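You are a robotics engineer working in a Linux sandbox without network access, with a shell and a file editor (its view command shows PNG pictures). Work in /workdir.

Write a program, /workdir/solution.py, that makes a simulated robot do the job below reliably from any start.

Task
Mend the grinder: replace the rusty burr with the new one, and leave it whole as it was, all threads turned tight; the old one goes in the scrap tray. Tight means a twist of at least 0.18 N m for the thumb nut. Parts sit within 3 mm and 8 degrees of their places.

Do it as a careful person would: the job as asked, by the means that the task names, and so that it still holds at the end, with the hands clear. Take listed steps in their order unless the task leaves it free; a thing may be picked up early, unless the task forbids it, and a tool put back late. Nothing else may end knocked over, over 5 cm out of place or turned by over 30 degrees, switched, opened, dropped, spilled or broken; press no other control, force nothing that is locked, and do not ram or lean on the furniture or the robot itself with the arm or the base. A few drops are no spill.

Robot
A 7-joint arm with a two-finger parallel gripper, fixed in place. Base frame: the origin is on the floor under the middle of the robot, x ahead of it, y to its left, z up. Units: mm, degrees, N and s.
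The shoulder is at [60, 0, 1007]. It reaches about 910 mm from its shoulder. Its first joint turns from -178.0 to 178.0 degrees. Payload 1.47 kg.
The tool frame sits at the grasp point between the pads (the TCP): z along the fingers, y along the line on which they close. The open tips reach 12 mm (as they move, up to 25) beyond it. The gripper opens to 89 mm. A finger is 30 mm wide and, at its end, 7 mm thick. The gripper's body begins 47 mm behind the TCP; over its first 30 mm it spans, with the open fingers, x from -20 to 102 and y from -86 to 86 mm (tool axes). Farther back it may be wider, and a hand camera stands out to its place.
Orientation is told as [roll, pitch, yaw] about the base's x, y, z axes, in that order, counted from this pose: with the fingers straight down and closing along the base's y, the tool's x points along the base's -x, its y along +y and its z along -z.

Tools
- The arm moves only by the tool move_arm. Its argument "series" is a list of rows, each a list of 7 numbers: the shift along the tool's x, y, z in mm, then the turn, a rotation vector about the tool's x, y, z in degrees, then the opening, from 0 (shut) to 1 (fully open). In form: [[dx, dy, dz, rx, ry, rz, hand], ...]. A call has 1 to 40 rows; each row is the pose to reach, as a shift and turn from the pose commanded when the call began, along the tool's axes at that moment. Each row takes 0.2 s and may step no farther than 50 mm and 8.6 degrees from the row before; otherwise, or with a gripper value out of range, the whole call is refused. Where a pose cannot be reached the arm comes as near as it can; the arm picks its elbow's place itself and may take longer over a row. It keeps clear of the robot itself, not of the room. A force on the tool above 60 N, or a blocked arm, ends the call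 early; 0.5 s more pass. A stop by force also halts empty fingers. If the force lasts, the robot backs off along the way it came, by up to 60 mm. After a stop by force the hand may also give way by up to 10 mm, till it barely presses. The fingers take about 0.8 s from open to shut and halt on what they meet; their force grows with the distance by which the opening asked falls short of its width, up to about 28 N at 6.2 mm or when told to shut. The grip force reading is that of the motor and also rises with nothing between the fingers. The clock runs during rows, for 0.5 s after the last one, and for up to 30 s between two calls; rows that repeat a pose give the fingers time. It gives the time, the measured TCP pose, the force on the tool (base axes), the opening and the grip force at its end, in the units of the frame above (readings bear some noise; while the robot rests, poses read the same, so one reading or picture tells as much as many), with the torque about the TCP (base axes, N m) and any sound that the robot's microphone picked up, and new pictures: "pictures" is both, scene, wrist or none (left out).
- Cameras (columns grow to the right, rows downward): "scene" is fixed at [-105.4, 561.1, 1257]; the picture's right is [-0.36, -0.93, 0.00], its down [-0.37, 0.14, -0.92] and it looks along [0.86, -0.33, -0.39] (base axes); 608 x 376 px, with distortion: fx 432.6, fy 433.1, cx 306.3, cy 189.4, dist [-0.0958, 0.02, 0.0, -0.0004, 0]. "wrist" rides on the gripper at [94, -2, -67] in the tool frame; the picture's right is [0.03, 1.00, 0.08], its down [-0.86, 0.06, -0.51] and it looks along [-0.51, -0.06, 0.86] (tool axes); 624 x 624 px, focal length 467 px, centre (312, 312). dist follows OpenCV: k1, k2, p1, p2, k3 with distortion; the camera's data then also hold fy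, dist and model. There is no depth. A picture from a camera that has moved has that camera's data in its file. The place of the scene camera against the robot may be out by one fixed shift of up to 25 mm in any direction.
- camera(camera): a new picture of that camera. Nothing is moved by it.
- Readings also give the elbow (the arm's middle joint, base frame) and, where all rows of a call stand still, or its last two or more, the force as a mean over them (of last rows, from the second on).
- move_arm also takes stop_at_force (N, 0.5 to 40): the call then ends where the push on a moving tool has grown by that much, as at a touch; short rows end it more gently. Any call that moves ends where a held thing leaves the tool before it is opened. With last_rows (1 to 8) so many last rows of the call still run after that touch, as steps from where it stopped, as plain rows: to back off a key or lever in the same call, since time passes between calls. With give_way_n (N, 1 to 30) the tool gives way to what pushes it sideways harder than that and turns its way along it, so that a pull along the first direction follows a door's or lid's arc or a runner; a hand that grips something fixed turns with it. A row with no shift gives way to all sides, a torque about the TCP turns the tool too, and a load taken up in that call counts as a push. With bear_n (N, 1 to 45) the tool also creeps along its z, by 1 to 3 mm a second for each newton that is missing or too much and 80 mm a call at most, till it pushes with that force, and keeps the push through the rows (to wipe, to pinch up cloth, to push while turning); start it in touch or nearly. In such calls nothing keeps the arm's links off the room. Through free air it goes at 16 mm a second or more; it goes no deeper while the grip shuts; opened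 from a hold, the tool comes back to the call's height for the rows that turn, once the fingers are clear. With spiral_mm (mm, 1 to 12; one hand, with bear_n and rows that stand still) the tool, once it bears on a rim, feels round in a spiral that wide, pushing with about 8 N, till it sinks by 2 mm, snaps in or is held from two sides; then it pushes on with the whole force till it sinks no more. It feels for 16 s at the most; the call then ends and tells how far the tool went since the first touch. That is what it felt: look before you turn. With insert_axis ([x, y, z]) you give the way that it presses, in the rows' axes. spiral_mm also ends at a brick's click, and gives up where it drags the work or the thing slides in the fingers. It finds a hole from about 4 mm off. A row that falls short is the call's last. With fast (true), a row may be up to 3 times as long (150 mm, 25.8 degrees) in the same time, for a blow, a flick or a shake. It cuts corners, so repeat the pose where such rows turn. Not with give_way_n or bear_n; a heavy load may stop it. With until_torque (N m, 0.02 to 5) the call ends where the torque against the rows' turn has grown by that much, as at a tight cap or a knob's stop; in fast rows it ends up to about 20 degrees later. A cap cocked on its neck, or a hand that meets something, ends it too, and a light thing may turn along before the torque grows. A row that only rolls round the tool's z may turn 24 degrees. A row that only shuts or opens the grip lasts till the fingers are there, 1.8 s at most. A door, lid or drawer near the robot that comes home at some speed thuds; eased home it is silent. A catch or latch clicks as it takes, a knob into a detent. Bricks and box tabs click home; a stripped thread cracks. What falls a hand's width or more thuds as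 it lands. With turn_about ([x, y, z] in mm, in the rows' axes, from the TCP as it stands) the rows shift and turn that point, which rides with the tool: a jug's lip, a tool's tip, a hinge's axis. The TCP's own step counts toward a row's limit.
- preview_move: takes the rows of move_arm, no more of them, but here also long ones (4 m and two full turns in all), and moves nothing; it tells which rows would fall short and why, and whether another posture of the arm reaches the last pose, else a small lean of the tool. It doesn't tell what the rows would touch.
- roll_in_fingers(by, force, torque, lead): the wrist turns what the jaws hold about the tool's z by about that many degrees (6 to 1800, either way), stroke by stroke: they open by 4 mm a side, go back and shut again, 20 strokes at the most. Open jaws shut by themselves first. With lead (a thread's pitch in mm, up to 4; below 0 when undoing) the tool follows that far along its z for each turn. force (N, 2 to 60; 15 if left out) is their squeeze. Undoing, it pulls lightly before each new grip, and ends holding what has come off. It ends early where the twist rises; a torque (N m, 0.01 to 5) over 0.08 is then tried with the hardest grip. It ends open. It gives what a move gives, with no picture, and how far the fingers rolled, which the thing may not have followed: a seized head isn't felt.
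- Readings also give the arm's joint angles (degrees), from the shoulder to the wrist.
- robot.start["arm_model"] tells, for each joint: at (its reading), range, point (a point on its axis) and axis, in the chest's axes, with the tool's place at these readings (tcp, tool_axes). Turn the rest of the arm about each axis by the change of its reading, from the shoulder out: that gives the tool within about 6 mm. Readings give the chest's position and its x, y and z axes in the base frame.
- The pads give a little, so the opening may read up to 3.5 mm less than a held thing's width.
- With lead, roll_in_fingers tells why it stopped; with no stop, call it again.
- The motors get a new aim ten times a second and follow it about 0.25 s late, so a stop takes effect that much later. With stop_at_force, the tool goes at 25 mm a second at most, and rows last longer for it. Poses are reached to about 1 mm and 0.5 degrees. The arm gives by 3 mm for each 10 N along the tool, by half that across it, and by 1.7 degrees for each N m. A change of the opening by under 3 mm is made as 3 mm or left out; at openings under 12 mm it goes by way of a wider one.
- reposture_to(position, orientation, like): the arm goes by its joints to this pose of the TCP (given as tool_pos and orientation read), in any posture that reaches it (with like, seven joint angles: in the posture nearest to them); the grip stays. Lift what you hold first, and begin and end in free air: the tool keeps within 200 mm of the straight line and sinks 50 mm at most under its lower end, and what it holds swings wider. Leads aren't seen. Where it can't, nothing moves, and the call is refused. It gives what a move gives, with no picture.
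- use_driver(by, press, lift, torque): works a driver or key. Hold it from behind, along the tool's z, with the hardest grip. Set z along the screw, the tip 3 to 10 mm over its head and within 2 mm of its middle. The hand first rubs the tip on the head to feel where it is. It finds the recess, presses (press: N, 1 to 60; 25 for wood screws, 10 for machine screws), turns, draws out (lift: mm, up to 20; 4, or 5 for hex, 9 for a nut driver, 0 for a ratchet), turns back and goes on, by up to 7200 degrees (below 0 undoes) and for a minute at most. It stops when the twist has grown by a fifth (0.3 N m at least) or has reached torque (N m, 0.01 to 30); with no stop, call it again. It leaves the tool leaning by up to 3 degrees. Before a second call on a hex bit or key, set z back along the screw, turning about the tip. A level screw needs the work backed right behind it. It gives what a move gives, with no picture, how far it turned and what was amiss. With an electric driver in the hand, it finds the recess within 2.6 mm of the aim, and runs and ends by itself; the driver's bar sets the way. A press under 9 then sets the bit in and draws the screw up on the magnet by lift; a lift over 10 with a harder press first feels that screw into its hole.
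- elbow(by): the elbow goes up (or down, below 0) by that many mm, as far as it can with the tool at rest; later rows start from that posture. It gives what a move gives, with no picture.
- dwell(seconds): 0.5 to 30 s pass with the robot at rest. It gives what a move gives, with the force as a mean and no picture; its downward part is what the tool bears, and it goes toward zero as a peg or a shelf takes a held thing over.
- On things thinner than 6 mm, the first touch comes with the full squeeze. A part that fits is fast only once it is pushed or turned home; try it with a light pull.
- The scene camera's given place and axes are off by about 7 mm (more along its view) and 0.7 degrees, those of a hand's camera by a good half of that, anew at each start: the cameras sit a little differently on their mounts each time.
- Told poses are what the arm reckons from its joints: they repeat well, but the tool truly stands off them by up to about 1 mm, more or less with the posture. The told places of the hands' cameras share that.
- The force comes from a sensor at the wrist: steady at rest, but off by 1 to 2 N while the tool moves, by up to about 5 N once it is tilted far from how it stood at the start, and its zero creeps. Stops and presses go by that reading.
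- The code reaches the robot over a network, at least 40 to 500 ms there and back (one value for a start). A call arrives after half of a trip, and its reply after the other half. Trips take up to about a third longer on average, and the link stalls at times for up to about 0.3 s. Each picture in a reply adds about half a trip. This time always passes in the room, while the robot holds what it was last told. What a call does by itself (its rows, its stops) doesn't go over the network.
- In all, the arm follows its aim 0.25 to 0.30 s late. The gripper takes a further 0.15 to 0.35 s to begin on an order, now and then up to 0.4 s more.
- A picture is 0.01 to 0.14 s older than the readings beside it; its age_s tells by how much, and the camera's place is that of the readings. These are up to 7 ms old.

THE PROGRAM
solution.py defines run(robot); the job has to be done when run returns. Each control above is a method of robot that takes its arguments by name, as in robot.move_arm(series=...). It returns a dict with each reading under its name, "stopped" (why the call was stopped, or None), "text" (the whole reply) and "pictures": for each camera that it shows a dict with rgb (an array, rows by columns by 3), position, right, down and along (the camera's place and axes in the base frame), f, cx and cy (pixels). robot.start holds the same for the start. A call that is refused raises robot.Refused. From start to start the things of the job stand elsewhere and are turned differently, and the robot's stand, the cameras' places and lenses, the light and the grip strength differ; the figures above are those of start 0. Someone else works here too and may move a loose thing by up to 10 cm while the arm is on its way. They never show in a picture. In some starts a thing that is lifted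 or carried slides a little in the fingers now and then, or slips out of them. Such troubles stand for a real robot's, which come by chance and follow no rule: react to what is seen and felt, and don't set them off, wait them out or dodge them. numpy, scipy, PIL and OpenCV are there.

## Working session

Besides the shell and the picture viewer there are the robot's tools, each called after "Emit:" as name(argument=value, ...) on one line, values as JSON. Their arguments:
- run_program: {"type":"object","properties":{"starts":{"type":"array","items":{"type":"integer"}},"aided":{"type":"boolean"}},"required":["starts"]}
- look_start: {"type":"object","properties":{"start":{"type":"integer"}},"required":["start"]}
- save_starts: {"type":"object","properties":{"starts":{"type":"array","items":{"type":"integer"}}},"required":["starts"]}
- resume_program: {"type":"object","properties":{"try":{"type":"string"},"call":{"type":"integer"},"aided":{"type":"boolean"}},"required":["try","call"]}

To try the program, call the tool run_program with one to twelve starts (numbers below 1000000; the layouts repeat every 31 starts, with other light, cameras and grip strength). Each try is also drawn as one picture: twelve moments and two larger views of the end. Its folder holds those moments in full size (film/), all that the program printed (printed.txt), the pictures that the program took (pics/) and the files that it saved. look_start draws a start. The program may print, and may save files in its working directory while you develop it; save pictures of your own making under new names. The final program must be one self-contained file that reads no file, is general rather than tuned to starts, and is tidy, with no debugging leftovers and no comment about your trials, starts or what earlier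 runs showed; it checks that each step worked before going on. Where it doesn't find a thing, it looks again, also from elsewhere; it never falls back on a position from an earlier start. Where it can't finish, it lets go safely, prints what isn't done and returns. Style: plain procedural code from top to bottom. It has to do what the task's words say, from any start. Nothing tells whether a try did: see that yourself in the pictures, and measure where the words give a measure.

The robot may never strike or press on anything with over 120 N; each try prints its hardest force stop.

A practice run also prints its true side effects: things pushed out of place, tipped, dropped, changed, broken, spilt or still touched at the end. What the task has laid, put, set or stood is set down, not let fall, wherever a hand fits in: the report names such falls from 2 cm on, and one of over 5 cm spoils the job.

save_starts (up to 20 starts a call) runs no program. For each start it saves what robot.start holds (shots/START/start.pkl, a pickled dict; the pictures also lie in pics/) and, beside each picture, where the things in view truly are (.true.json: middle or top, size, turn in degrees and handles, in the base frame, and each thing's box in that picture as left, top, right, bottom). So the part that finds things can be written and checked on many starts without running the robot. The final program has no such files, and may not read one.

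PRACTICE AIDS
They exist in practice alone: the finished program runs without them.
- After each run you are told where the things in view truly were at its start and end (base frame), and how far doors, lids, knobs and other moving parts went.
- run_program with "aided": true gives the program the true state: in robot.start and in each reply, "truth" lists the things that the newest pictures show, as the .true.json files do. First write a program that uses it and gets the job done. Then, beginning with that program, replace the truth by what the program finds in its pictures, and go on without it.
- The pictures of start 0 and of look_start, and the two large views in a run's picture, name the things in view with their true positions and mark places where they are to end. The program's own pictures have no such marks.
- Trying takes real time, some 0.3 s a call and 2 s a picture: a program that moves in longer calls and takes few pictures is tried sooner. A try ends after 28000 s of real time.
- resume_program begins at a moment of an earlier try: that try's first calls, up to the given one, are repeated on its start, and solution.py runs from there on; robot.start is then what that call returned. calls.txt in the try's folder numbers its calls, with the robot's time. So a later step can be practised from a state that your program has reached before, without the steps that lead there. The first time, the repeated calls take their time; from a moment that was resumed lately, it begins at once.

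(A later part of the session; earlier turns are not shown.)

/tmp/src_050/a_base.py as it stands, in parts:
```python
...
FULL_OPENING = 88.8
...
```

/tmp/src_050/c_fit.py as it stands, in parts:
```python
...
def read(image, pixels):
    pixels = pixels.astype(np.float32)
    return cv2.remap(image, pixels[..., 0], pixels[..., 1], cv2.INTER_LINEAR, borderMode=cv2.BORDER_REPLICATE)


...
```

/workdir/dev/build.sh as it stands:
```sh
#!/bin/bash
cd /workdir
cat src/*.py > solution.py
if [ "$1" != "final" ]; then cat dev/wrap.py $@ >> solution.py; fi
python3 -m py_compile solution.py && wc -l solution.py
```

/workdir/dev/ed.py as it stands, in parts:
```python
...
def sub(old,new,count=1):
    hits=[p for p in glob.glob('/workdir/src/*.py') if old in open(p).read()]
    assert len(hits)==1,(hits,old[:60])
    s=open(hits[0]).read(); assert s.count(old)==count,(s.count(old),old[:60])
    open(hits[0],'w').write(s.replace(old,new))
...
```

```bash
cd /workdir && sed -n 1,330p src/f_handle.py
```

```text
# ---------------------------------------------------------------- taking and putting

# For each part: its width where it is gripped, the height of the pads' lowest corner, and the tool's tilts.
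# A burr can only be held by its foot, and the tool leans so that the shaft passes in front of the hand.
GRIPS = {"thumb nut": (26, 3.5, (0, 10, 20)), "crank": (20, 1.8, (0, 5, -5)), "hopper": (21, 54, (0, 5, 10, 15)),
         "rusty burr": (37, 0.0, (45,)), "new burr": (37, 0.0, (45,))}
# Where a part that lies tipped over or hemmed in can be gripped, and its width there.
SIDES = {"thumb nut": ((0, 0, 11), 26), "crank": ((86, 0, 31), 25), "hopper": ((0, 0, 0), 50),
         "rusty burr": ((0, 0, 6), 37), "new burr": ((0, 0, 6), 37)}
# The height above its seat from which a part is guided by the shaft, so that it may be pushed home.
GUIDED = {"new burr": 55, "hopper": 14, "crank": 7, "thumb nut": 0}
# The height above its seat at which a part may be let go: the nut rests on the top of its thread.
SEATED = {"new burr": 3.5, "hopper": 3.5, "crank": 3.5, "thumb nut": 10}


def lodged(name):
    """Whether this is the nut, fallen into the hopper's funnel."""
    return name == "thumb nut" and not on_shaft(poses[name]) and apart(frame(middle_of(name)), poses["hopper"]) < 32


def tipped(name):
    return tilt_of(poses[name]) > 20 or lodged(name)


def grip_on(name, yaw, tilt):
    """The tool's pose in the frame of an upright part."""
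    width, height, _ = GRIPS[name]
    side = -1 if tilt >= 0 else 1
    past_axis = np.interp(abs(tilt), [8, 15, 30, 45], [15, 7.5, 3.5, 3])
    corner = frame((side * past_axis, 0, height * state["scale"]), turn((0, -tilt, 0)) @ np.diag([1.0, -1.0, -1.0]))
    return upright((0, 0, 0), yaw) @ corner @ frame((-side * 15, 0, -fingertip(width * state["scale"])))


def awkwardness(tool, name, rise, width=None):
    """A cost of working at this tool pose and rising from it: for reach, twist, a straight wrist and obstacles."""
    twist = twist_of(tool)
    forearm = 0.6 * heading(bearing(tool[:3, 3] - SHOULDER)) - 0.8 * UP
    bend = np.degrees(np.arccos(min(tool[:3, 2] @ forearm, 1)))
    tips, points = tool @ frame((0, 0, 22)), hand_points((width or GRIPS[name][0]) + 10)
    stack = [other for other in poses if apart(poses[other], tips) < 16 + 18 * lodged(name) or other == name]
    return (5 * max(stretch(shifted(tool, UP * rise)) + 3 - ARM_SPAN, 0) + 0.3 * max(330 - stretch(tool), 0)
            + abs(twist - state["favoured twist"]) / 20 + 20 * max(abs(twist) - 160, 0) + 2 * max(33 - bend, 0)
            + sum(10 * min(want_of_room(tool, points, relief(margin, stack)), 20) for margin in (0, 6)))


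def wanted_yaw(name):
    return bearing(poses["grinder"][:3, 0]) + state["yaws"][name]


def levelled(pose):
    return frame(pose[:3, 3], turn(-swing(pose[:3, 2])) @ pose[:3, :3])


def way_off(name):
    """How far a part has to rise from its seat to be clear of the shaft."""
    return (SHAFT_TOP - SEATS[name]) * state["scale"] + 7


def side_grips(name):
    """Grips, as (cost, width, tool pose), that serve only to stand a part on the open bench.

    The fingers close along the axis that it fell about, or any way round where it is round about the upright.
    """
    pose, tilt = poses[name], tilt_of(poses[name])
    skews = range(-75, 91, 15) if name == "thumb nut" or not 20 < tilt < 170 else (0,)
    spots, ways = [(*SIDES[name], skew) for skew in skews], [(0, 0, 30), (180, 0, 50)]
    if tilt > 20:
        ways += [(0, 25, 70), (180, -15, 70)]
        ways += [(0, -20, 0), (0, -10, 10), (180, 58, 5), (180, 48, 20)] * (name != "hopper")
        spots += [((x, 0, 4), 8, 90) for x in (10, 45)] * (name == "crank")
    for lean in (55, 45, 20, -22) if name == "hopper" and 20 < tilt < 110 else ():
        yield 0, GRIPS[name][0], pose @ grip_on(name, bearing(pose[2]) + 180 * (lean > 0), lean)
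    for point, width, skew in spots:
        place = apply(pose, np.array(point) * state["scale"])
        top = bearing(pose[:3, 2]) - bearing(place - SHOULDER) if 20 < tilt < 170 else 0
        for twist, lean, cost in ways:
            tool = hand_at(place, top + twist + skew) @ frame(axes=turn((0, lean, 0)))
            for aside in (0, -9, 9):
                yield (cost + 1.5 * abs(skew) * (tilt > 20) + 8 * abs(aside), width,
                       tool @ frame((aside or 3, 0, -12 if name == "hopper" else -20)))


def funnel_grips(name):
    """Grips that take a part out of the hopper by the fingers' corners, between bridge and rim."""
    place, across = middle_of(name), bearing(poses["hopper"][:3, 1])
    yaw = across + 0.3 * wrap(bearing(place - poses["hopper"][:3, 3]) - across, 180) + state["favoured twist"] / 6
    return [(0, GRIPS[name][0], frame(place - UP * 8) @ grip_on(name, yaw + flip, tilt))
            for flip in (0, 180) for tilt in (35, -30)]


def proper_grips(name, destination):
    """Grips by which an upright part can be taken to its destination."""
    pose = levelled(poses[name])
    if on_shaft(pose):
        pose[:2, 3] = poses["grinder"][:2, 3]
    outward = bearing(pose[:3, 3] - SHOULDER) - bearing(pose[:3, 0])
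    tilts = (0,) if name == "thumb nut" and on_shaft(pose) else GRIPS[name][2]
    for yaw in (0, 180) if name == "crank" else outward + np.arange(-150, 151, 15):
        for tilt in tilts:
            grip, cost = grip_on(name, yaw, tilt), 2 * abs(tilt - tilts[0]) + 30 * (name == "crank" and yaw == 180)
            if destination == "shaft" and name in state["yaws"]:
                cost += awkwardness(seat_of(name, wanted_yaw(name)) @ grip, name, way_off(name))
            yield cost, GRIPS[name][0], pose @ grip


def handiest(name, grips):
    """The best of some grips: how far other things are in its way, its width and its tool pose."""
    rise = way_off(name) if on_shaft(poses[name]) else 0
    _, width, tool = min(grips, key=lambda grip: grip[0] + awkwardness(grip[2], name, rise, grip[1]))
    return want_of_room(tool, hand_points(width + 10), relief(3, [name])), width * state["scale"], tool


def choose_grip(name, destination):
    """The tool pose for taking a part, its width there, and whether it has to go by way of the open bench."""
    if tipped(name):
        _, width, tool = handiest(name, funnel_grips(name) if lodged(name) else side_grips(name))
        return tool, width, True
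    hindrance, width, tool = handiest(name, proper_grips(name, destination))
    if hindrance > 6 and not on_shaft(poses[name]) and name != "hopper":
        side_hindrance, side_width, side_tool = handiest(name, side_grips(name))
        if side_hindrance < 6 or state["favoured twist"] > 0:
            return side_tool, side_width, True
    return tool, width, False


def covers():
    """The parts on the shaft that may hide a fallen part, or keep the hand from it."""
    return [name for name in stacked() if name in ("hopper", "crank")]


def hemmed_in(name, tool, opening):
    """Whether the parts on the shaft are in the way of this grip."""
    rest = [other for other in poses if other not in covers() or other == "hopper" and lodged(name)]
    points = hand_points(opening)
    return want_of_room(tool, points, relief(3, rest)) > want_of_room(tool, points, relief(3, poses))


def reach_for(robot, name, destination):
    """Bring the open fingers round a part; return its width there and whether the grip is a makeshift."""
    twist = twist_of(choose_grip(name, destination)[0]) if on_shaft(poses[name]) else 0
    if not any(inspect(robot, name, twist) for _ in range(3)):
        raise Setback(f"the {name} can't be made out")
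    loose = not on_shaft(poses[name])
    if loose and name not in YAW_STEPS:
        check_lie(robot, name)
    tool, width, makeshift = choose_grip(name, destination)
    opening = width + (7 if lodged(name) else 10 + 4 * tipped(name))
    if loose and hemmed_in(name, tool, opening):
        raise Stuck(f"the hand has no room at the {name}")
    state["opening"] = opening
    travel(robot, cleared(tool, opening), 0.6)
    set_opening(robot, opening)
    if feel(robot, shifted(tool, UP * 4), 4):
        raise Setback(f"the fingers met something above the {name}")
    to_floor = GRIPS[name][1] == 0 or lodged(name)
    feel(robot, shifted(tool, UP * -3 * to_floor), 3, 1.2)
    if state["tool"][2, 3] > tool[2, 3] + 2.5:
        raise Setback(f"the fingers don't get down beside the {name}")
    return width, makeshift


def grasp(robot, name, width):
    """Shut the fingers on a part, and measure how it sits in them."""
    set_opening(robot, 0)
    if not -7 < state["width"] - width < 4:
        raise Setback(f"the fingers missed the {name}")
    pose, drooping = poses[name], name == "crank" and on_shaft(poses[name])
    if drooping:
        # Without the nut the crank hangs askew, and would jam on the shaft's square.
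        move(robot, turned_about(state["tool"], apply(pose, (0, 0, 5)), -6 * pose[:3, 1]), 1)
        pose = levelled(pose)
    if not state["makeshift"]:
        across = state["tool"][:3, 1]
        pose = shifted(pose, across * ((state["tool"][:3, 3] - pose[:3, 3]) @ across))
        seen, quality = fit(name, pose, [take_view(robot)], (0.4, 0.4, 2, 3 * drooping, 3 * drooping, 5))
        pose = seen if quality >= SURE[name] else pose
    state.update(held=name, hold=np.linalg.inv(state["tool"]) @ pose)


def roll(robot, angle, step=24.0, **options):
    """Turn the upright tool about its own axis, anticlockwise as seen from above; return why it stopped early."""
    angles = np.linspace(0, -angle, max(int(np.ceil(abs(angle) / step)), 1) + 1)[1:]
    return send_rows(robot, [[0, 0, 0, 0, 0, part] for part in angles], **options)["stopped"]


def watch_grinder(robot):
    """See that the grinder is still under the hand, and how it is turned; return the view."""
    view = take_view(robot)
    if not track("grinder", view) and not (spot("grinder", view) and apart(poses["grinder"], state["tool"]) < 5):
        raise Setback("the grinder has shifted")
    return view


def regrip_nut(robot, twist):
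    """Let go of the nut, wind the wrist to this twist, and grip again on the shaft's axis."""
    set_opening(robot, GRIPS["thumb nut"][0] * state["scale"] + 10)
    move(robot, shifted(state["tool"], UP * 2), 1.5)
    if roll(robot, twist - twist_of(state["tool"]), until_torque=0.1):
        raise Setback("the open fingers met something beside the thumb nut")
    track("thumb nut", watch_grinder(robot), 2)
    state["idle torque"] = state["reply"]["ft_torque"][2]
    place = np.append(poses["grinder"][:2, 3], (poses["thumb nut"] @ grip_on("thumb nut", 0, 0))[2, 3])
    move(robot, hand_at(place, twist), 0.5)
    set_opening(robot, 0)
    if abs(state["width"] - GRIPS["thumb nut"][0] * state["scale"]) > 4:
        raise Setback("the fingers missed the thumb nut")


def bear_down(robot, force):
    """Push on what is gripped, or ease off, till the tool bears down with about this force."""
    for _ in range(5):
        missing = force - state["reply"]["contact_force"][2]
        if abs(missing) < 1 + 0.15 * force:
            return
        send(robot, [shifted(state["tool"], -UP * missing * share) for share in (0.2, 0.4)])


def turn_nut(robot, angle, step, force, **options):
    """Turn the gripped nut while bearing down on it, and ease off again; return why the turn stopped early."""
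    bear_down(robot, force)
    stopped = roll(robot, angle, step, **options)
    bear_down(robot, 0)
    return stopped


def unscrew(robot):
    """Undo the nut stroke by stroke till a light pull lifts it. The grinder is held down while it breaks loose."""
    regrip_nut(robot, 0)
    turn_nut(robot, 25, 4, 12)
    for _ in range(18):
        regrip_nut(robot, -STROKE / 2)
        hold = np.linalg.inv(state["tool"]) @ poses["thumb nut"]
        roll(robot, STROKE)
        free = not feel(robot, shifted(state["tool"], UP * 5), 4, 0.8)
        poses["thumb nut"] = state["tool"] @ hold
        if free:
            state.update(held="thumb nut", hold=hold)
            return
    raise Setback("the thumb nut does not come off")


def take(robot, name, destination):
    """Grip a part and lift it clear, the nut by way of its thread."""
    width, state["makeshift"] = reach_for(robot, name, destination)
    if name == "thumb nut" and on_shaft(poses[name]):
        unscrew(robot)
    else:
        grasp(robot, name, width)
    rise = 12
    if apart(poses[name], poses["grinder"]) < 22 or lodged(name):
        rise = state["bench"] + SHAFT_TOP * state["scale"] + 7 - foot_of(name, poses[name])
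    if feel(robot, shifted(state["tool"], UP * rise), 12 if name == "hopper" else 8):
        raise Setback(f"the {name} catches on its way up")


def holding_at(pose):
    """The tool pose that has the held part at this pose."""
    return pose @ np.linalg.inv(state["hold"])


def handy_pose(place, rise):
    """An upright pose of the held part at a place, turned as suits the arm best there and so much higher."""
    outward = bearing(place - SHOULDER) - bearing(np.linalg.inv(state["hold"])[:3, 0])
    choices = [upright(place, outward + twist) for twist in range(-150, 151, 15)]
    return min(choices, key=lambda pose: awkwardness(holding_at(pose), state["held"], rise)
               + swept(state["tool"], holding_at(pose)) / 12)


def check_hold(view):
    """See whether the held part has plainly slid in the fingers, and if so, how."""
    name = state["held"]
    _, as_before = fit(name, poses[name], [view], (0.2, 0.2, 0.5, 0, 0, 1), reaches=(4, 3))
    pose, quality = max((fit(name, shifted(poses[name], -UP * drop), [view], (0.5, 0.5, 4, tilt, tilt, 4),
                             reaches=(20, 8, 3)) for tilt in (0, 5) for drop in (0, 6)),
                        key=lambda found: found[1] - 0.03 * tilt_of(np.linalg.inv(poses[name]) @ found[0]) ** 0.7)
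    if quality > max(SURE[name], as_before + 0.25):
        poses[name], state["hold"] = pose, np.linalg.inv(state["tool"]) @ pose


def let_go(robot):
    """Open the fingers a little, rise clear of all things and open them fully."""
    state["held"] = None
    set_opening(robot, max(state["width"] + 9, state["opening"], 30))
    glide(robot, cleared(shifted(state["tool"], UP * 10), state["width"]), 20)
    state["opening"] = FULL_OPENING


def parking_place(name):
    """A roomy place on the bench, near the grinder and well within reach. The larger parts get the first choice."""
    room = CELL * ndimage.distance_transform_edt(state["bare"] & (relief(15) < state["bench"]))
    cost = np.interp(np.linalg.norm(CELLS - SHOULDER[:2], axis=2), [300, 430, 600, 690, 780], [100, 0, 0, 14, 100])
    cost += np.interp(np.linalg.norm(CELLS - poses["grinder"][:2, 3], axis=2), [145, 155, 1155], [100, 0, 80])
    for part in covers() + [name]:
        score = np.minimum(room, 100 if part in ("hopper", "crank") else 90) - cost
        place = CELLS[np.unravel_index(np.argmax(score), score.shape)]
        room = np.minimum(room, np.linalg.norm(CELLS - place, axis=2) - 60)
    return np.append(place, state["bench"])


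def set_down(robot, place):
    """Stand the held part on the bench or in the tray, with its middle at this place."""
    name, pose = state["held"], handy_pose(place, 32)
    if name == "crank":
        pose = pose @ frame((-42, 0, 0))
    travel(robot, holding_at(shifted(pose, UP * 32)))
    check_hold(take_view(robot))
    if feel(robot, holding_at(shifted(pose, UP * 10)), 4):
        state["bare"] &= np.linalg.norm(CELLS - place[:2], axis=2) > 40
        raise Setback(f"something is in the way of the {name}")
    feel(robot, holding_at(shifted(pose, UP * -12)), 3.5, 1.5)
    let_go(robot)
    poses[name] = pose


def stand_up(robot):
    """Turn the part in a makeshift grip as near to upright as the hand allows, and put it on the open bench."""
    name, top, choices = state["held"], state["hold"][:3, 2], []
    place, lean = parking_place(name), bearing((-top[2], top[0])) * (abs(top[1]) < 0.9)
    if name == "hopper" and state["width"] > 35:
        # Upright, a hopper held by its foot would overhang the fingers, so it is laid on its side.
        lean -= np.copysign(68, lean)
    for twist in range(-140, 141, 20):
        tool = hand_at(place, twist) @ frame(axes=turn((0, np.clip(lean, -22, 62), 0)))
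        corners = np.vstack(corners_of(name, tool @ state["hold"]))
        choices.append(shifted(tool, place - corners.min(0) - np.ptp(corners, axis=0) * (0.5, 0.5, 0)))
    tool = min(choices, key=lambda choice: awkwardness(choice, name, 35))
    travel(robot, cleared(shifted(tool, UP * 35), state["width"]))
    feel(robot, shifted(tool, UP * -20), 2.5, 2)
    let_go(robot)
```

```bash
cd /workdir && sed -n '331,$p' src/f_handle.py
```

```text
def stir(robot):
    """Rub the held part lightly round on the edge that it has met, so that it slips over it."""
    radii = np.interp(range(22), [2, 8, 18, 21], [0, 0.9, 1.3, 0])
    path = [shifted(state["tool"], radius * heading(50 * k) - UP * min(0.7 * k, 2)) for k, radius in enumerate(radii)]
    send(robot, path, stop_at_force=10)


def lower_on_shaft(robot, seat):
    """Lower the held part to its seat, feeling round wherever it stops short; tell whether it got there."""
    name = state["held"]
    height, lowest, middle, pokes = way_off(name) - 2, np.inf, np.zeros(3), 0
    while pokes < 14:
        aim = middle + 0.75 * np.sqrt(pokes) * heading(137.5 * pokes)
        move(robot, holding_at(shifted(seat, aim + UP * height)), 0.35)
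        feel(robot, holding_at(shifted(seat, aim - UP * 5)), 3.5, 2)
        if gap_under(name) > SEATED[name]:
            stir(robot)
            guided = gap_under(name) < GUIDED[name] * state["scale"]
            feel(robot, holding_at(shifted(seat, aim - UP * 3)), 9 if guided else 3.5, 2)
        gap = gap_under(name)
        # A part that has slid down in the fingers seems to stop short; the look afterwards tells.
        if gap <= SEATED[name] or pokes and gap < min(GUIDED[name], 9):
            return True
        if gap < lowest - 4:
            lowest, middle, pokes = gap, aim, 0
        height, pokes = gap + 2, pokes + 1
        move(robot, shifted(state["tool"], UP * 2), 1)
    return False


def thread_on(robot):
    """Bring the held part over the shaft, lower it and let go of it."""
    name = state["held"]
    for _ in range(3):
        seat = (seat_of(name, wanted_yaw(name)) if name in state["yaws"]
                else handy_pose(seat_of(name, 0)[:3, 3], way_off(name) + 6))
        travel(robot, holding_at(shifted(seat, UP * (way_off(name) + 6))))
        view = take_view(robot)
        if track("grinder", view):
            break
        search(robot, "grinder")
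    else:
        raise Setback("the grinder can't be made out")
    check_hold(view)
    seat = seat_of(name, wanted_yaw(name) if name in state["yaws"] else bearing(seat[:3, 0]))
    if not lower_on_shaft(robot, seat):
        raise Setback(f"the {name} does not go down the shaft")
    gap = gap_under(name)
    let_go(robot)
    poses[name] = shifted(seat, UP * gap * (name == "thumb nut"))


def is_at(name, destination):
    pose = poses[name]
    if destination == "shaft":
        turned = abs(wrap(bearing(pose[:3, 0]) - wanted_yaw(name))) if name in state["yaws"] else 0
        return on_shaft(pose) and gap_under(name) < SEATED[name] + 1 and turned < 7
    floor = floor_at(name, middle_of(name)) - state["bench"]
    if destination == "tray":
        return 0 < floor < 10
    return floor == 0 and (name != "thumb nut" or apart(pose, poses["grinder"]) > 135)


def free_the_hand(robot):
    """Set down whatever is held, and draw back. What sticks on the shaft is left there."""
    if state["held"]:
        if not feel(robot, cleared(shifted(state["tool"], UP * 2), state["width"]), 8):
            if state["makeshift"]:
                stand_up(robot)
            else:
                set_down(robot, parking_place(state["held"]))
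            return
        feel(robot, shifted(state["tool"], UP * -100), 4, 2)
    let_go(robot)


def put(robot, destination):
    """Put the held part at its destination."""
    if destination == "shaft":
        thread_on(robot)
    elif destination == "tray":
        set_down(robot, poses["tray"][:3, 3] + UP * TRAY_FLOOR)
    else:
        set_down(robot, parking_place(state["held"]))


def transfer(robot, name, destination):
    """Bring a part to the bench, the tray, the shaft or a new place on the open bench, and see that it is there."""
    for attempt, twist in enumerate((0, 0, 0, 50, -50, 90, -90, 30, -30) * 2):
        state["favoured twist"] = twist
        try:
            if attempt:
                free_the_hand(robot)
                search(robot, name)
            if destination == "tray":
                inspect(robot, "tray")
            if destination == "open bench" or not is_at(name, destination):
                take(robot, name, destination)
                if state["makeshift"]:
                    stand_up(robot)
                    continue
                put(robot, destination)
            if destination == "tray":
                inspect(robot, "tray")
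            inspect(robot, name, twist_of(state["tool"]), 5)
            if is_at(name, destination):
                return
        except Setback as trouble:
            print(f"Trying again: {trouble}.")
    raise Stuck(f"the {name} could not be brought to the {destination}")


def work_off(robot, steps):
    """Do a list of transfers, striking each off it. To get at a fallen part, what covers it is taken off again."""
    for _ in range(len(steps) + 20):
        name, destination = steps[0]
        try:
            transfer(robot, name, destination)
            steps.pop(0)
        except Stuck as trouble:
            if state["held"] or name in stacked() or not covers():
                raise
            top = covers()[-1]
            print(f"Taking the {top} off first: {trouble}.")
            steps[:0] = [(top, "bench"), (name, "open bench")] + [(top, "shaft")] * ((top, "shaft") not in steps)
            free_the_hand(robot)
        if not steps:
            return
    raise Stuck("the job does not get on")


def run_down(robot):
    """Turn the nut down its thread till it meets the crank. Where it binds sooner, it is backed off."""
    for _ in range(24):
        regrip_nut(robot, STROKE / 2)
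        high = gap_under("thumb nut") > 3.3
        if turn_nut(robot, -STROKE, 20 if high else 8, 3, until_torque=0.1):
            if not high:
                return
            for _ in range(2):
                regrip_nut(robot, -STROKE / 2)
                roll(robot, STROKE, 12)
    raise Setback("the thumb nut does not run down its thread")


def pull_tight(robot):
    """Turn the seated nut on in short steps till it bears a tight twist at rest; return that twist.

    The hand bears down the harder, the more the grinder turns along.
    """
    yaw, dragged, most = bearing(poses["grinder"][:3, 0]), 0.0, 0.0
    for wanted in TIGHT:
        regrip_nut(robot, wrap(twist_of(state["tool"]) - 40, 180) + 40)
        for _ in range(9):
            bear_down(robot, min(9 + 2 * dragged, 25))
            torques = []
            for _ in range(2):
                roll(robot, -np.interp(most, [0.15, 0.28], [6, 4]), 3)
                torques.append(state["reply"]["ft_torque"][2] - state["idle torque"])
            most = max(most, np.mean(torques))
            if most >= (wanted if dragged < 8 else TIGHT[-1]):
                return most
            watch_grinder(robot)
            dragged = abs(wrap(bearing(poses["grinder"][:3, 0]) - yaw))
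            if dragged > 15:
                raise Stuck("the grinder turns along with the thumb nut")
    raise Setback("the thumb nut does not get tight")


def tighten(robot):
    for _ in range(4):
        try:
            reach_for(robot, "thumb nut", "shaft")
            run_down(robot)
            torque = pull_tight(robot)
            let_go(robot)
            print(f"The thumb nut is tightened to {torque:.2f} N m.")
            return
        except Setback as trouble:
            print(f"Trying again: {trouble}.")
            free_the_hand(robot)
            work_off(robot, [("thumb nut", "shaft")])
    raise Stuck("the thumb nut could not be tightened")


# ---------------------------------------------------------------- the job

STEPS = [("thumb nut", "bench"), ("crank", "bench"), ("hopper", "bench"), ("rusty burr", "tray"),
         ("new burr", "shaft"), ("hopper", "shaft"), ("crank", "shaft"), ("thumb nut", "shaft")]


def begin(robot):
    """Take in the first readings and look round."""
    poses.clear()
    state.clear()
    state.update({"grey": np.full(3, 100.0), "mount": np.eye(4), "scale": 1.0, "calibrated": False, "held": None,
                  "bare": np.zeros(CELLS.shape[:2], bool), "paper": np.float32(0), "yaws": {},
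                  "opening": FULL_OPENING, "cramped": False, "favoured twist": 0})
    note(robot.start)
    picture = robot.start["pictures"]["wrist"]
    eye = frame(picture["position"], np.column_stack([picture["right"], picture["down"], picture["along"]]))
    state.update(bracket=np.linalg.inv(state["tool"]) @ eye, bench=state["tool"][2, 3] - 400)
    for _ in range(3):
        try:
            survey(robot)
            return
        except Setback as trouble:
            print(f"Trying again: {trouble}.")
    raise Stuck("the bench could not be surveyed")


def last_look(robot):
    """Look at the rebuilt grinder, if need be from several sides; return the parts not seen in their places."""
    amiss = []
    for name in ("hopper", "crank", "thumb nut"):
        for twist in (0, 90, -90):
            poses[name] = seat_of(name, wanted_yaw(name) if name in state["yaws"] else 0)
            if inspect(robot, name, twist) and is_at(name, "shaft") and gap_under(name) < 3:
                break
        else:
            amiss.append(name)
    return amiss


def withdraw(robot):
    """Empty the hand, if need be right where it is, and take it clear of the bench."""
    try:
        free_the_hand(robot)
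    except Setback:
        if state["held"]:
            feel(robot, shifted(state["tool"], UP * -450), 3)
        let_go(robot)
    straighten(robot)


def run(robot):
    steps, undone = list(STEPS), ["tighten the thumb nut", "last look"]
    try:
        begin(robot)
        work_off(robot, steps)
        tighten(robot)
        undone.pop(0)
        undone = [f"{name} into its place" for name in last_look(robot)]
    except (Setback, Stuck) as trouble:
        print(f"Giving up: {trouble}.")
    try:
        withdraw(robot)
    except Setback as trouble:
        undone.append(f"hand clear ({trouble})")
    undone[:0] = [f"{name} to the {destination}" for name, destination in steps]
    print(f"Not done: {', '.join(undone)}." if undone else "The grinder is mended.")
```

```bash
cd /workdir && python3 - <<'E'
exec(open('dev/ed.py').read())
sub('''"opening": FULL_OPENING, "cramped": False, "favoured twist": 0})''','''"opening": FULL_OPENING, "cramped": False, "makeshift": False, "favoured twist": 0})''',1)
E
cat dev/ed.py; dev/build.sh; cp -r src /tmp/src_051; cat dev/t12.py dev/t13.py dev/t14.py dev/t15.py
```

```text
import glob
def sub(old,new,count=1):
    hits=[p for p in glob.glob('/workdir/src/*.py') if old in open(p).read()]
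    assert len(hits)==1,(hits,old[:60])
    s=open(hits[0]).read(); assert s.count(old)==count,(s.count(old),old[:60])
    open(hits[0],'w').write(s.replace(old,new))
def fn(name,new):
    """replace a whole top-level function"""
    hits=[p for p in glob.glob('/workdir/src/*.py') if f'def {name}(' in open(p).read()]
    assert len(hits)==1,(hits,name)
    s=open(hits[0]).read(); a=s.index(f'def {name}('); b=s.find('\n\n\n',a); b=len(s) if b<0 else b+3
    open(hits[0],'w').write(s[:a]+(new.strip('\n')+('\n\n\n' if name!='run' else '\n') if new else '')+s[b:])
1555 solution.py
# grinder shifts by the program's own tracking
import sys,glob,re,numpy as np
for d in sorted(glob.glob('/workdir/runs/%s*'%sys.argv[1])):
    last=None; out=[]; step=''
    for l in open(d+'/log.txt'):
        if '> transfer' in l or '> tighten' in l: step=' '.join(l.split()[4:]) or 'tighten'
        m=re.search(r'^ *(\d+).*track grinder True q\S+ \(([-\d.]+) ([-\d.]+)',l)
        if m:
            p=np.array(m.groups()[1:],float)
            if last is not None and np.linalg.norm(p-last)>1.3: out.append('%s %s %.1f'%(m[1],step,np.linalg.norm(p-last)))
            last=p
    print(d[-11:],'; '.join(out))
import sys,re,glob
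for d in sorted(glob.glob('/workdir/runs/%s_*'%sys.argv[1])):
    ev=[]
    M=open(d+'/moves.txt').read().split('\n')
    L=open(d+'/log.txt').read().split('\n')
    t0=[int(l.split()[0]) for l in L if '> tighten' in l]
    if not t0: continue
    first=None
    for l in M:
        if not l or int(l.split()[0])<t0[0]: continue
        n=int(l.split()[0]); T=re.search(r'T \[([^]]*)\]',l).group(1).split(',')[2]; w=re.search(r' w (\S+)',l).group(1)
        if 'until_torque' in l and ("0.1}" not in l or 'the torque' in l):
            m=re.search(r'row (\d+)',l)
            ev.append((n,'[%s%s w%s]'%('stop%s'%m.group(1) if m else '',T,w))); first=first or n
    for l in L:
        if l and 'track thumb nut' in l and first and int(l.split()[0])>first and 'TRUE' in l:
            ev.append((int(l.split()[0]),re.search(r'TRUE.* (y\S+)',l).group(1)[:-2]))
    print(d[-7:],' '.join(e for _,e in sorted(ev)))
import sys,re,glob,os,numpy as np
for d in sorted(glob.glob('/workdir/runs/*')):
    if not os.path.exists(d+'/moves.txt') or not os.path.exists(d+'/log.txt'): continue
    M=[l for l in open(d+'/moves.txt').read().split('\n') if l]; L=[l for l in open(d+'/log.txt').read().split('\n') if l]
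    for i,l in enumerate(L):
        m=re.search(r'SETBACK the (.*) slipped',l)
        if not m or 'SETBACK the' in L[i-1]: continue
        n=int(l.split()[0]); k=[j for j,x in enumerate(M) if int(x.split()[0])==n]
        if not k: continue
        k=k[0]
        P=lambda x:np.array(eval(re.search(r'\} (\[[^]]*\])',x).group(1)))
        g=max(j for j in range(k) if float(re.search(r' w (\S+)',M[j]).group(1))>float(re.search(r' w (\S+)',M[k-2]).group(1))+5)
        dist=sum(np.linalg.norm(P(M[j+1])-P(M[j])) for j in range(g,k))
        t=[x for x in L[i:] if m.group(1) in x and 'TRUE' in x][:1]
        print(d[14:],m.group(1),'t%d d%d'%(int(M[k].split()[1])-int(M[g].split()[1]),dist),P(M[k-1]).round().astype(int),P(M[k]).round().astype(int),t[0][t[0].index('TRUE')+5:] if t else '')
import sys,re,glob,numpy as np
for d in sorted(glob.glob('/workdir/runs/%s_*'%sys.argv[1])):
    L=[l for l in open(d+'/log.txt').read().split('\n') if l]
    for i,l in enumerate(L):
        m=re.search(r'DROPPED (.*) \((\S+) (\S+) .*\) (h\S+) (r\S+)',l)
        if not m: continue
        t=[x for x in L[i+1:] if m.group(1) in x and 'TRUE' in x][:1]
        if t:
            xy=eval(re.search(r'TRUE (\[[^]]*\])',t[0]).group(1)); s='d%.0f %s %s'%(np.hypot(xy[0]-float(m.group(2)),xy[1]-float(m.group(3))),t[0].split()[-3],t[0].split()[-1])
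        print(d[-2:],l.split()[0],m.group(1),m.group(4),m.group(5),s if t else '?')
```

Emit:
run_program(starts=[67,68,69,70,71,72,73,74,75,76,77,78], aided=true)

```text
start 67: the program ran to its end; ended at 1091 s after 527 calls; force stops 0; side effects: none; picture: runs/051_start67/film.png
truly, at the start (base frame, mm): coffee grinder middle [444.0, 572.0, 826.0], turned -133.0 degrees; new burr middle [338.0, 463.0, 758.0], turned -33.0 degrees; hopper middle [447.0, 569.0, 851.0], turned -133.0 degrees; crank middle [417.0, 538.0, 899.0], turned -133.0 degrees; thumb nut middle [447.0, 569.0, 905.0], turned 73.0 degrees; mill scrap top [608.0, 127.0, 749.0], turned -42.0 degrees
truly, at the end (base frame, mm): coffee grinder middle [444.0, 572.0, 826.0], turned -133.0 degrees; new burr middle [446.0, 569.0, 833.0], turned -38.0 degrees; hopper middle [447.0, 570.0, 851.0], turned -133.0 degrees; crank middle [417.0, 540.0, 902.0], turned -136.0 degrees; thumb nut middle [447.0, 570.0, 903.0], turned -59.0 degrees; rusty burr middle [608.0, 127.0, 762.0], turned -133.0 degrees; mill scrap top [609.0, 127.0, 749.0], turned -42.0 degrees
Trying again: the hopper slipped out of the fingers.
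Trying again: the crank slipped out of the fingers.
Trying again: the crank slipped out of the fingers.
The thumb nut is tightened to 0.28 N m.
The grinder is mended.

start 68: the program ran to its end; ended at 917 s after 464 calls; force stops 0; side effects: none; picture: runs/051_start68/film.png
truly, at the start (base frame, mm): coffee grinder middle [594.0, 362.0, 837.0], turned -44.0 degrees; new burr middle [326.0, 384.0, 761.0], turned -120.0 degrees; hopper middle [597.0, 365.0, 866.0], turned -44.0 degrees; crank middle [631.0, 332.0, 920.0], turned -44.0 degrees; thumb nut middle [597.0, 365.0, 925.0], turned 11.0 degrees; rusty burr middle [597.0, 365.0, 845.0], turned -44.0 degrees; mill scrap top [683.0, 135.0, 752.0], turned -38.0 degrees
truly, at the end (base frame, mm): coffee grinder middle [594.0, 363.0, 837.0], turned -44.0 degrees; new burr middle [597.0, 366.0, 845.0], turned -126.0 degrees; hopper middle [597.0, 366.0, 866.0], turned -44.0 degrees; crank middle [629.0, 332.0, 922.0], turned -47.0 degrees; thumb nut middle [597.0, 366.0, 924.0], turned 117.0 degrees; rusty burr middle [686.0, 134.0, 765.0], turned -67.0 degrees; mill scrap top [683.0, 135.0, 752.0], turned -38.0 degrees; leaflet middle [765.0, 506.0, 874.0], turned -39.0 degrees; scrap tray middle [683.0, 135.0, 760.0], turned -38.0 degrees
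Trying again: the thumb nut slipped out of the fingers.
The thumb nut is tightened to 0.30 N m.
The grinder is mended.

start 69: the program ran to its end; ended at 889 s after 439 calls; force stops 0; side effects: none; picture: runs/051_start69/film.png
truly, at the start (base frame, mm): coffee grinder middle [497.0, 335.0, 827.0], turned -41.0 degrees; new burr middle [302.0, 379.0, 751.0], turned -56.0 degrees; hopper middle [500.0, 338.0, 856.0], turned -41.0 degrees; crank middle [535.0, 308.0, 912.0], turned -41.0 degrees; thumb nut middle [500.0, 338.0, 913.0], turned -41.0 degrees; rusty burr middle [500.0, 338.0, 835.0], turned -41.0 degrees; mill scrap top [747.0, -49.0, 742.0], turned -45.0 degrees
truly, at the end (base frame, mm): coffee grinder middle [496.0, 334.0, 827.0], turned -41.0 degrees; new burr middle [499.0, 336.0, 835.0], turned -60.0 degrees; hopper middle [499.0, 337.0, 856.0], turned -41.0 degrees; crank middle [533.0, 306.0, 912.0], turned -42.0 degrees; thumb nut middle [498.0, 337.0, 913.0], turned 20.0 degrees; rusty burr middle [748.0, -50.0, 755.0], turned -83.0 degrees
The thumb nut is tightened to 0.34 N m.
The grinder is mended.

start 70: the program ran to its end; ended at 738 s after 411 calls; force stops 0; side effects: none; picture: runs/051_start70/film.png
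truly, at the start (base frame, mm): coffee grinder middle [551.0, 351.0, 824.0], turned -130.0 degrees; new burr middle [351.0, 378.0, 753.0], turned 176.0 degrees; hopper middle [554.0, 348.0, 851.0], turned -130.0 degrees; crank middle [526.0, 314.0, 902.0], turned -130.0 degrees; thumb nut middle [554.0, 348.0, 907.0], turned 23.0 degrees; rusty burr middle [554.0, 348.0, 832.0], turned -130.0 degrees; mill scrap top [648.0, 147.0, 745.0], turned -29.0 degrees; scrap tray middle [648.0, 147.0, 753.0], turned -29.0 degrees
truly, at the end (base frame, mm): coffee grinder middle [552.0, 352.0, 824.0], turned -130.0 degrees; new burr middle [556.0, 350.0, 832.0], turned 158.0 degrees; hopper middle [555.0, 350.0, 851.0], turned -129.0 degrees; crank middle [526.0, 317.0, 904.0], turned -132.0 degrees; thumb nut middle [555.0, 350.0, 905.0], turned 147.0 degrees; rusty burr middle [648.0, 148.0, 757.0], turned -135.0 degrees; mill scrap top [649.0, 147.0, 745.0], turned -29.0 degrees; leaflet middle [735.0, 566.0, 865.0], turned -29.0 degrees; scrap tray middle [649.0, 147.0, 753.0], turned -29.0 degrees
The thumb nut is tightened to 0.30 N m.
The grinder is mended.

start 71: the program ran to its end; ended at 856 s after 452 calls; force stops 0; side effects: none; picture: runs/051_start71/film.png
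truly, at the start (base frame, mm): coffee grinder middle [600.0, 387.0, 815.0], turned -58.0 degrees; new burr middle [360.0, 676.0, 745.0], turned 66.0 degrees; hopper middle [603.0, 389.0, 842.0], turned -58.0 degrees; crank middle [626.0, 352.0, 893.0], turned -58.0 degrees; thumb nut middle [603.0, 389.0, 896.0], turned 77.0 degrees; rusty burr middle [603.0, 389.0, 823.0], turned -58.0 degrees; mill scrap top [714.0, 138.0, 736.0], turned -58.0 degrees
truly, at the end (base frame, mm): coffee grinder middle [601.0, 387.0, 815.0], turned -58.0 degrees; new burr middle [605.0, 389.0, 823.0], turned 42.0 degrees; hopper middle [604.0, 389.0, 842.0], turned -58.0 degrees; crank middle [626.0, 352.0, 894.0], turned -60.0 degrees; thumb nut middle [604.0, 389.0, 895.0], turned 22.0 degrees; rusty burr middle [715.0, 137.0, 749.0], turned -82.0 degrees; mill scrap top [714.0, 138.0, 736.0], turned -58.0 degrees; leaflet middle [806.0, 494.0, 868.0], turned -40.0 degrees; scrap tray middle [714.0, 138.0, 744.0], turned -58.0 degrees
The thumb nut is tightened to 0.33 N m.
The grinder is mended.

start 72: the program ran to its end; ended at 777 s after 419 calls; force stops 0; side effects: none; picture: runs/051_start72/film.png
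truly, at the start (base frame, mm): coffee grinder middle [582.0, 356.0, 833.0], turned -114.0 degrees; new burr middle [380.0, 427.0, 760.0], turned 72.0 degrees; hopper middle [586.0, 354.0, 861.0], turned -114.0 degrees; crank middle [568.0, 313.0, 916.0], turned -114.0 degrees; thumb nut middle [586.0, 354.0, 918.0], turned -114.0 degrees; rusty burr middle [586.0, 354.0, 841.0], turned -114.0 degrees; mill scrap top [668.0, 107.0, 750.0], turned -45.0 degrees
truly, at the end (base frame, mm): coffee grinder middle [583.0, 359.0, 833.0], turned -114.0 degrees; new burr middle [587.0, 358.0, 841.0], turned 71.0 degrees; hopper middle [586.0, 358.0, 861.0], turned -107.0 degrees; crank middle [568.0, 316.0, 916.0], turned -115.0 degrees; thumb nut middle [587.0, 357.0, 917.0], turned -156.0 degrees; rusty burr middle [669.0, 107.0, 764.0], turned -137.0 degrees; mill scrap top [668.0, 107.0, 750.0], turned -45.0 degrees; leaflet middle [837.0, 470.0, 887.0], turned -53.0 degrees; scrap tray middle [668.0, 107.0, 759.0], turned -45.0 degrees
The thumb nut is tightened to 0.33 N m.
The grinder is mended.

start 73: the program ran to its end; ended at 890 s after 425 calls; force stops 0; side effects: none; picture: runs/051_start73/film.png
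truly, at the start (base frame, mm): coffee grinder middle [427.0, 342.0, 818.0], turned -49.0 degrees; new burr middle [309.0, 497.0, 748.0], turned -46.0 degrees; hopper middle [430.0, 344.0, 845.0], turned -49.0 degrees; crank middle [458.0, 312.0, 897.0], turned -49.0 degrees; thumb nut middle [430.0, 344.0, 898.0], turned -49.0 degrees; mill scrap top [661.0, 98.0, 739.0], turned -36.0 degrees
truly, at the end (base frame, mm): coffee grinder middle [427.0, 342.0, 818.0], turned -49.0 degrees; new burr middle [430.0, 344.0, 825.0], turned -66.0 degrees; hopper middle [429.0, 344.0, 845.0], turned -45.0 degrees; crank middle [457.0, 311.0, 897.0], turned -52.0 degrees; thumb nut middle [430.0, 345.0, 898.0], turned 18.0 degrees; rusty burr middle [662.0, 99.0, 752.0], turned -84.0 degrees; mill scrap top [661.0, 98.0, 739.0], turned -36.0 degrees
The thumb nut is tightened to 0.32 N m.
The grinder is mended.

start 74: the program ran to its end; ended at 727 s after 409 calls; force stops 0; side effects: none; picture: runs/051_start74/film.png
truly, at the start (base frame, mm): coffee grinder middle [553.0, 329.0, 832.0], turned 13.0 degrees; new burr middle [374.0, 423.0, 760.0], turned 100.0 degrees; hopper middle [552.0, 333.0, 860.0], turned 13.0 degrees; crank middle [595.0, 343.0, 913.0], turned 13.0 degrees; thumb nut middle [552.0, 333.0, 915.0], turned 13.0 degrees; rusty burr middle [552.0, 333.0, 840.0], turned 13.0 degrees; mill scrap top [729.0, 44.0, 751.0], turned -36.0 degrees
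truly, at the end (base frame, mm): coffee grinder middle [552.0, 329.0, 832.0], turned 13.0 degrees; new burr middle [551.0, 333.0, 840.0], turned 81.0 degrees; hopper middle [552.0, 333.0, 860.0], turned 12.0 degrees; crank middle [595.0, 341.0, 913.0], turned 10.0 degrees; thumb nut middle [551.0, 333.0, 915.0], turned 46.0 degrees; rusty burr middle [729.0, 44.0, 764.0], turned -19.0 degrees; mill scrap top [729.0, 44.0, 751.0], turned -36.0 degrees; leaflet middle [758.0, 559.0, 882.0], turned -30.0 degrees
Trying again: the fingers missed the crank.
The thumb nut is tightened to 0.31 N m.
The grinder is mended.

start 75: the program ran to its end; ended at 903 s after 422 calls; force stops 0; side effects: none; picture: runs/051_start75/film.png
truly, at the start (base frame, mm): coffee grinder middle [454.0, 574.0, 824.0], turned -61.0 degrees; new burr middle [179.0, 610.0, 752.0], turned -156.0 degrees; hopper middle [457.0, 575.0, 851.0], turned -61.0 degrees; crank middle [479.0, 535.0, 902.0], turned -61.0 degrees; thumb nut middle [457.0, 575.0, 908.0], turned -99.0 degrees; rusty burr middle [457.0, 575.0, 832.0], turned -61.0 degrees; mill scrap top [626.0, 219.0, 743.0], turned -45.0 degrees
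truly, at the end (base frame, mm): coffee grinder middle [454.0, 575.0, 824.0], turned -62.0 degrees; new burr middle [457.0, 576.0, 832.0], turned -164.0 degrees; hopper middle [458.0, 577.0, 851.0], turned -62.0 degrees; crank middle [477.0, 537.0, 905.0], turned -64.0 degrees; thumb nut middle [457.0, 577.0, 906.0], turned 82.0 degrees; rusty burr middle [628.0, 219.0, 756.0], turned -96.0 degrees; mill scrap top [627.0, 219.0, 743.0], turned -45.0 degrees; leaflet middle [667.0, 741.0, 875.0], turned -38.0 degrees
The thumb nut is tightened to 0.29 N m.
The grinder is mended.

start 76: the program ran to its end; ended at 1229 s after 593 calls; force stops 0; side effects: none; picture: runs/051_start76/film.png
truly, at the start (base frame, mm): coffee grinder middle [501.0, 431.0, 825.0], turned 14.0 degrees; new burr middle [284.0, 476.0, 752.0], turned 81.0 degrees; hopper middle [500.0, 435.0, 852.0], turned 14.0 degrees; crank middle [543.0, 446.0, 906.0], turned 14.0 degrees; thumb nut middle [500.0, 435.0, 908.0], turned 14.0 degrees; rusty burr middle [500.0, 435.0, 832.0], turned 14.0 degrees; mill scrap top [776.0, 167.0, 743.0], turned -30.0 degrees
truly, at the end (base frame, mm): coffee grinder middle [500.0, 431.0, 825.0], turned 15.0 degrees; new burr middle [500.0, 434.0, 832.0], turned 30.0 degrees; hopper middle [499.0, 435.0, 852.0], turned 15.0 degrees; crank middle [543.0, 444.0, 906.0], turned 12.0 degrees; thumb nut middle [499.0, 435.0, 908.0], turned 86.0 degrees; rusty burr middle [777.0, 166.0, 756.0], turned -9.0 degrees; mill scrap top [776.0, 167.0, 743.0], turned -30.0 degrees
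Trying again: the thumb nut slipped out of the fingers.
Trying again: the rusty burr catches on its way up.
Trying again: the thumb nut slipped out of the fingers.
The thumb nut is tightened to 0.30 N m.
The grinder is mended.

start 77: the program ran to its end; ended at 892 s after 511 calls; force stops 5, the hardest at 69 N; side effects: mill burr on the floor; picture: runs/051_start77/film.png
truly, at the start (base frame, mm): coffee grinder middle [526.0, 397.0, 820.0], turned -38.0 degrees; new burr middle [433.0, 315.0, 753.0], turned -179.0 degrees; hopper middle [528.0, 400.0, 845.0], turned -38.0 degrees; crank middle [561.0, 375.0, 896.0], turned -38.0 degrees; thumb nut middle [528.0, 400.0, 897.0], turned -38.0 degrees; rusty burr middle [528.0, 400.0, 827.0], turned -38.0 degrees; mill scrap top [787.0, 116.0, 744.0], turned -36.0 degrees
truly, at the end (base frame, mm): coffee grinder middle [526.0, 397.0, 820.0], turned -38.0 degrees; new burr middle [254.0, 146.0, 14.0], turned 117.0 degrees; hopper middle [384.0, 506.0, 771.0], turned -35.0 degrees; crank middle [620.0, 232.0, 760.0], turned -37.0 degrees; rusty burr middle [788.0, 117.0, 756.0], turned -69.0 degrees; mill scrap top [788.0, 116.0, 744.0], turned -36.0 degrees
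Trying again: the thumb nut slipped out of the fingers.
Trying again: the new burr slipped out of the fingers.
Trying again: the new burr can't be made out.
Trying again: the new burr can't be made out.
Trying again: the new burr can't be made out.
Trying again: the new burr can't be made out.
Trying again: the new burr can't be made out.
Trying again: the new burr catches on its way up.
Trying again: the arm did not get on with the new burr.
Trying again: the arm did not get on with the new burr.
Trying again: the arm did not get on with the new burr.
Trying again: the arm did not get on with the new burr.
Trying again: the new burr slipped out of the fingers.
Trying again: the new burr can't be made out.
Trying again: the new burr can't be made out.
Trying again: the new burr catches on its way up.
Trying again: the new burr can't be made out.
Trying again: the new burr can't be made out.
Trying again: the new burr can't be made out.
Giving up: the new burr could not be brought to the shaft.
Not done: new burr to the shaft, hopper to the shaft, crank to the shaft, thumb nut to the shaft, tighten the thumb nut, last look.

start 78: the program ran to its end; ended at 793 s after 422 calls; force stops 0; side effects: none; picture: runs/051_start78/film.png
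truly, at the start (base frame, mm): coffee grinder middle [597.0, 418.0, 829.0], turned -22.0 degrees; new burr middle [343.0, 451.0, 762.0], turned -123.0 degrees; hopper middle [599.0, 421.0, 855.0], turned -22.0 degrees; crank middle [638.0, 405.0, 902.0], turned -22.0 degrees; thumb nut middle [599.0, 421.0, 908.0], turned 180.0 degrees; mill scrap top [710.0, 116.0, 754.0], turned -52.0 degrees
truly, at the end (base frame, mm): coffee grinder middle [595.0, 420.0, 829.0], turned -22.0 degrees; new burr middle [597.0, 424.0, 836.0], turned -143.0 degrees; hopper middle [597.0, 423.0, 855.0], turned -22.0 degrees; crank middle [635.0, 408.0, 905.0], turned -22.0 degrees; thumb nut middle [596.0, 423.0, 906.0], turned 44.0 degrees; rusty burr middle [711.0, 116.0, 766.0], turned -49.0 degrees; mill scrap top [710.0, 116.0, 754.0], turned -52.0 degrees; leaflet middle [822.0, 555.0, 886.0], turned -61.0 degrees
The thumb nut is tightened to 0.30 N m.
The grinder is mended.
```

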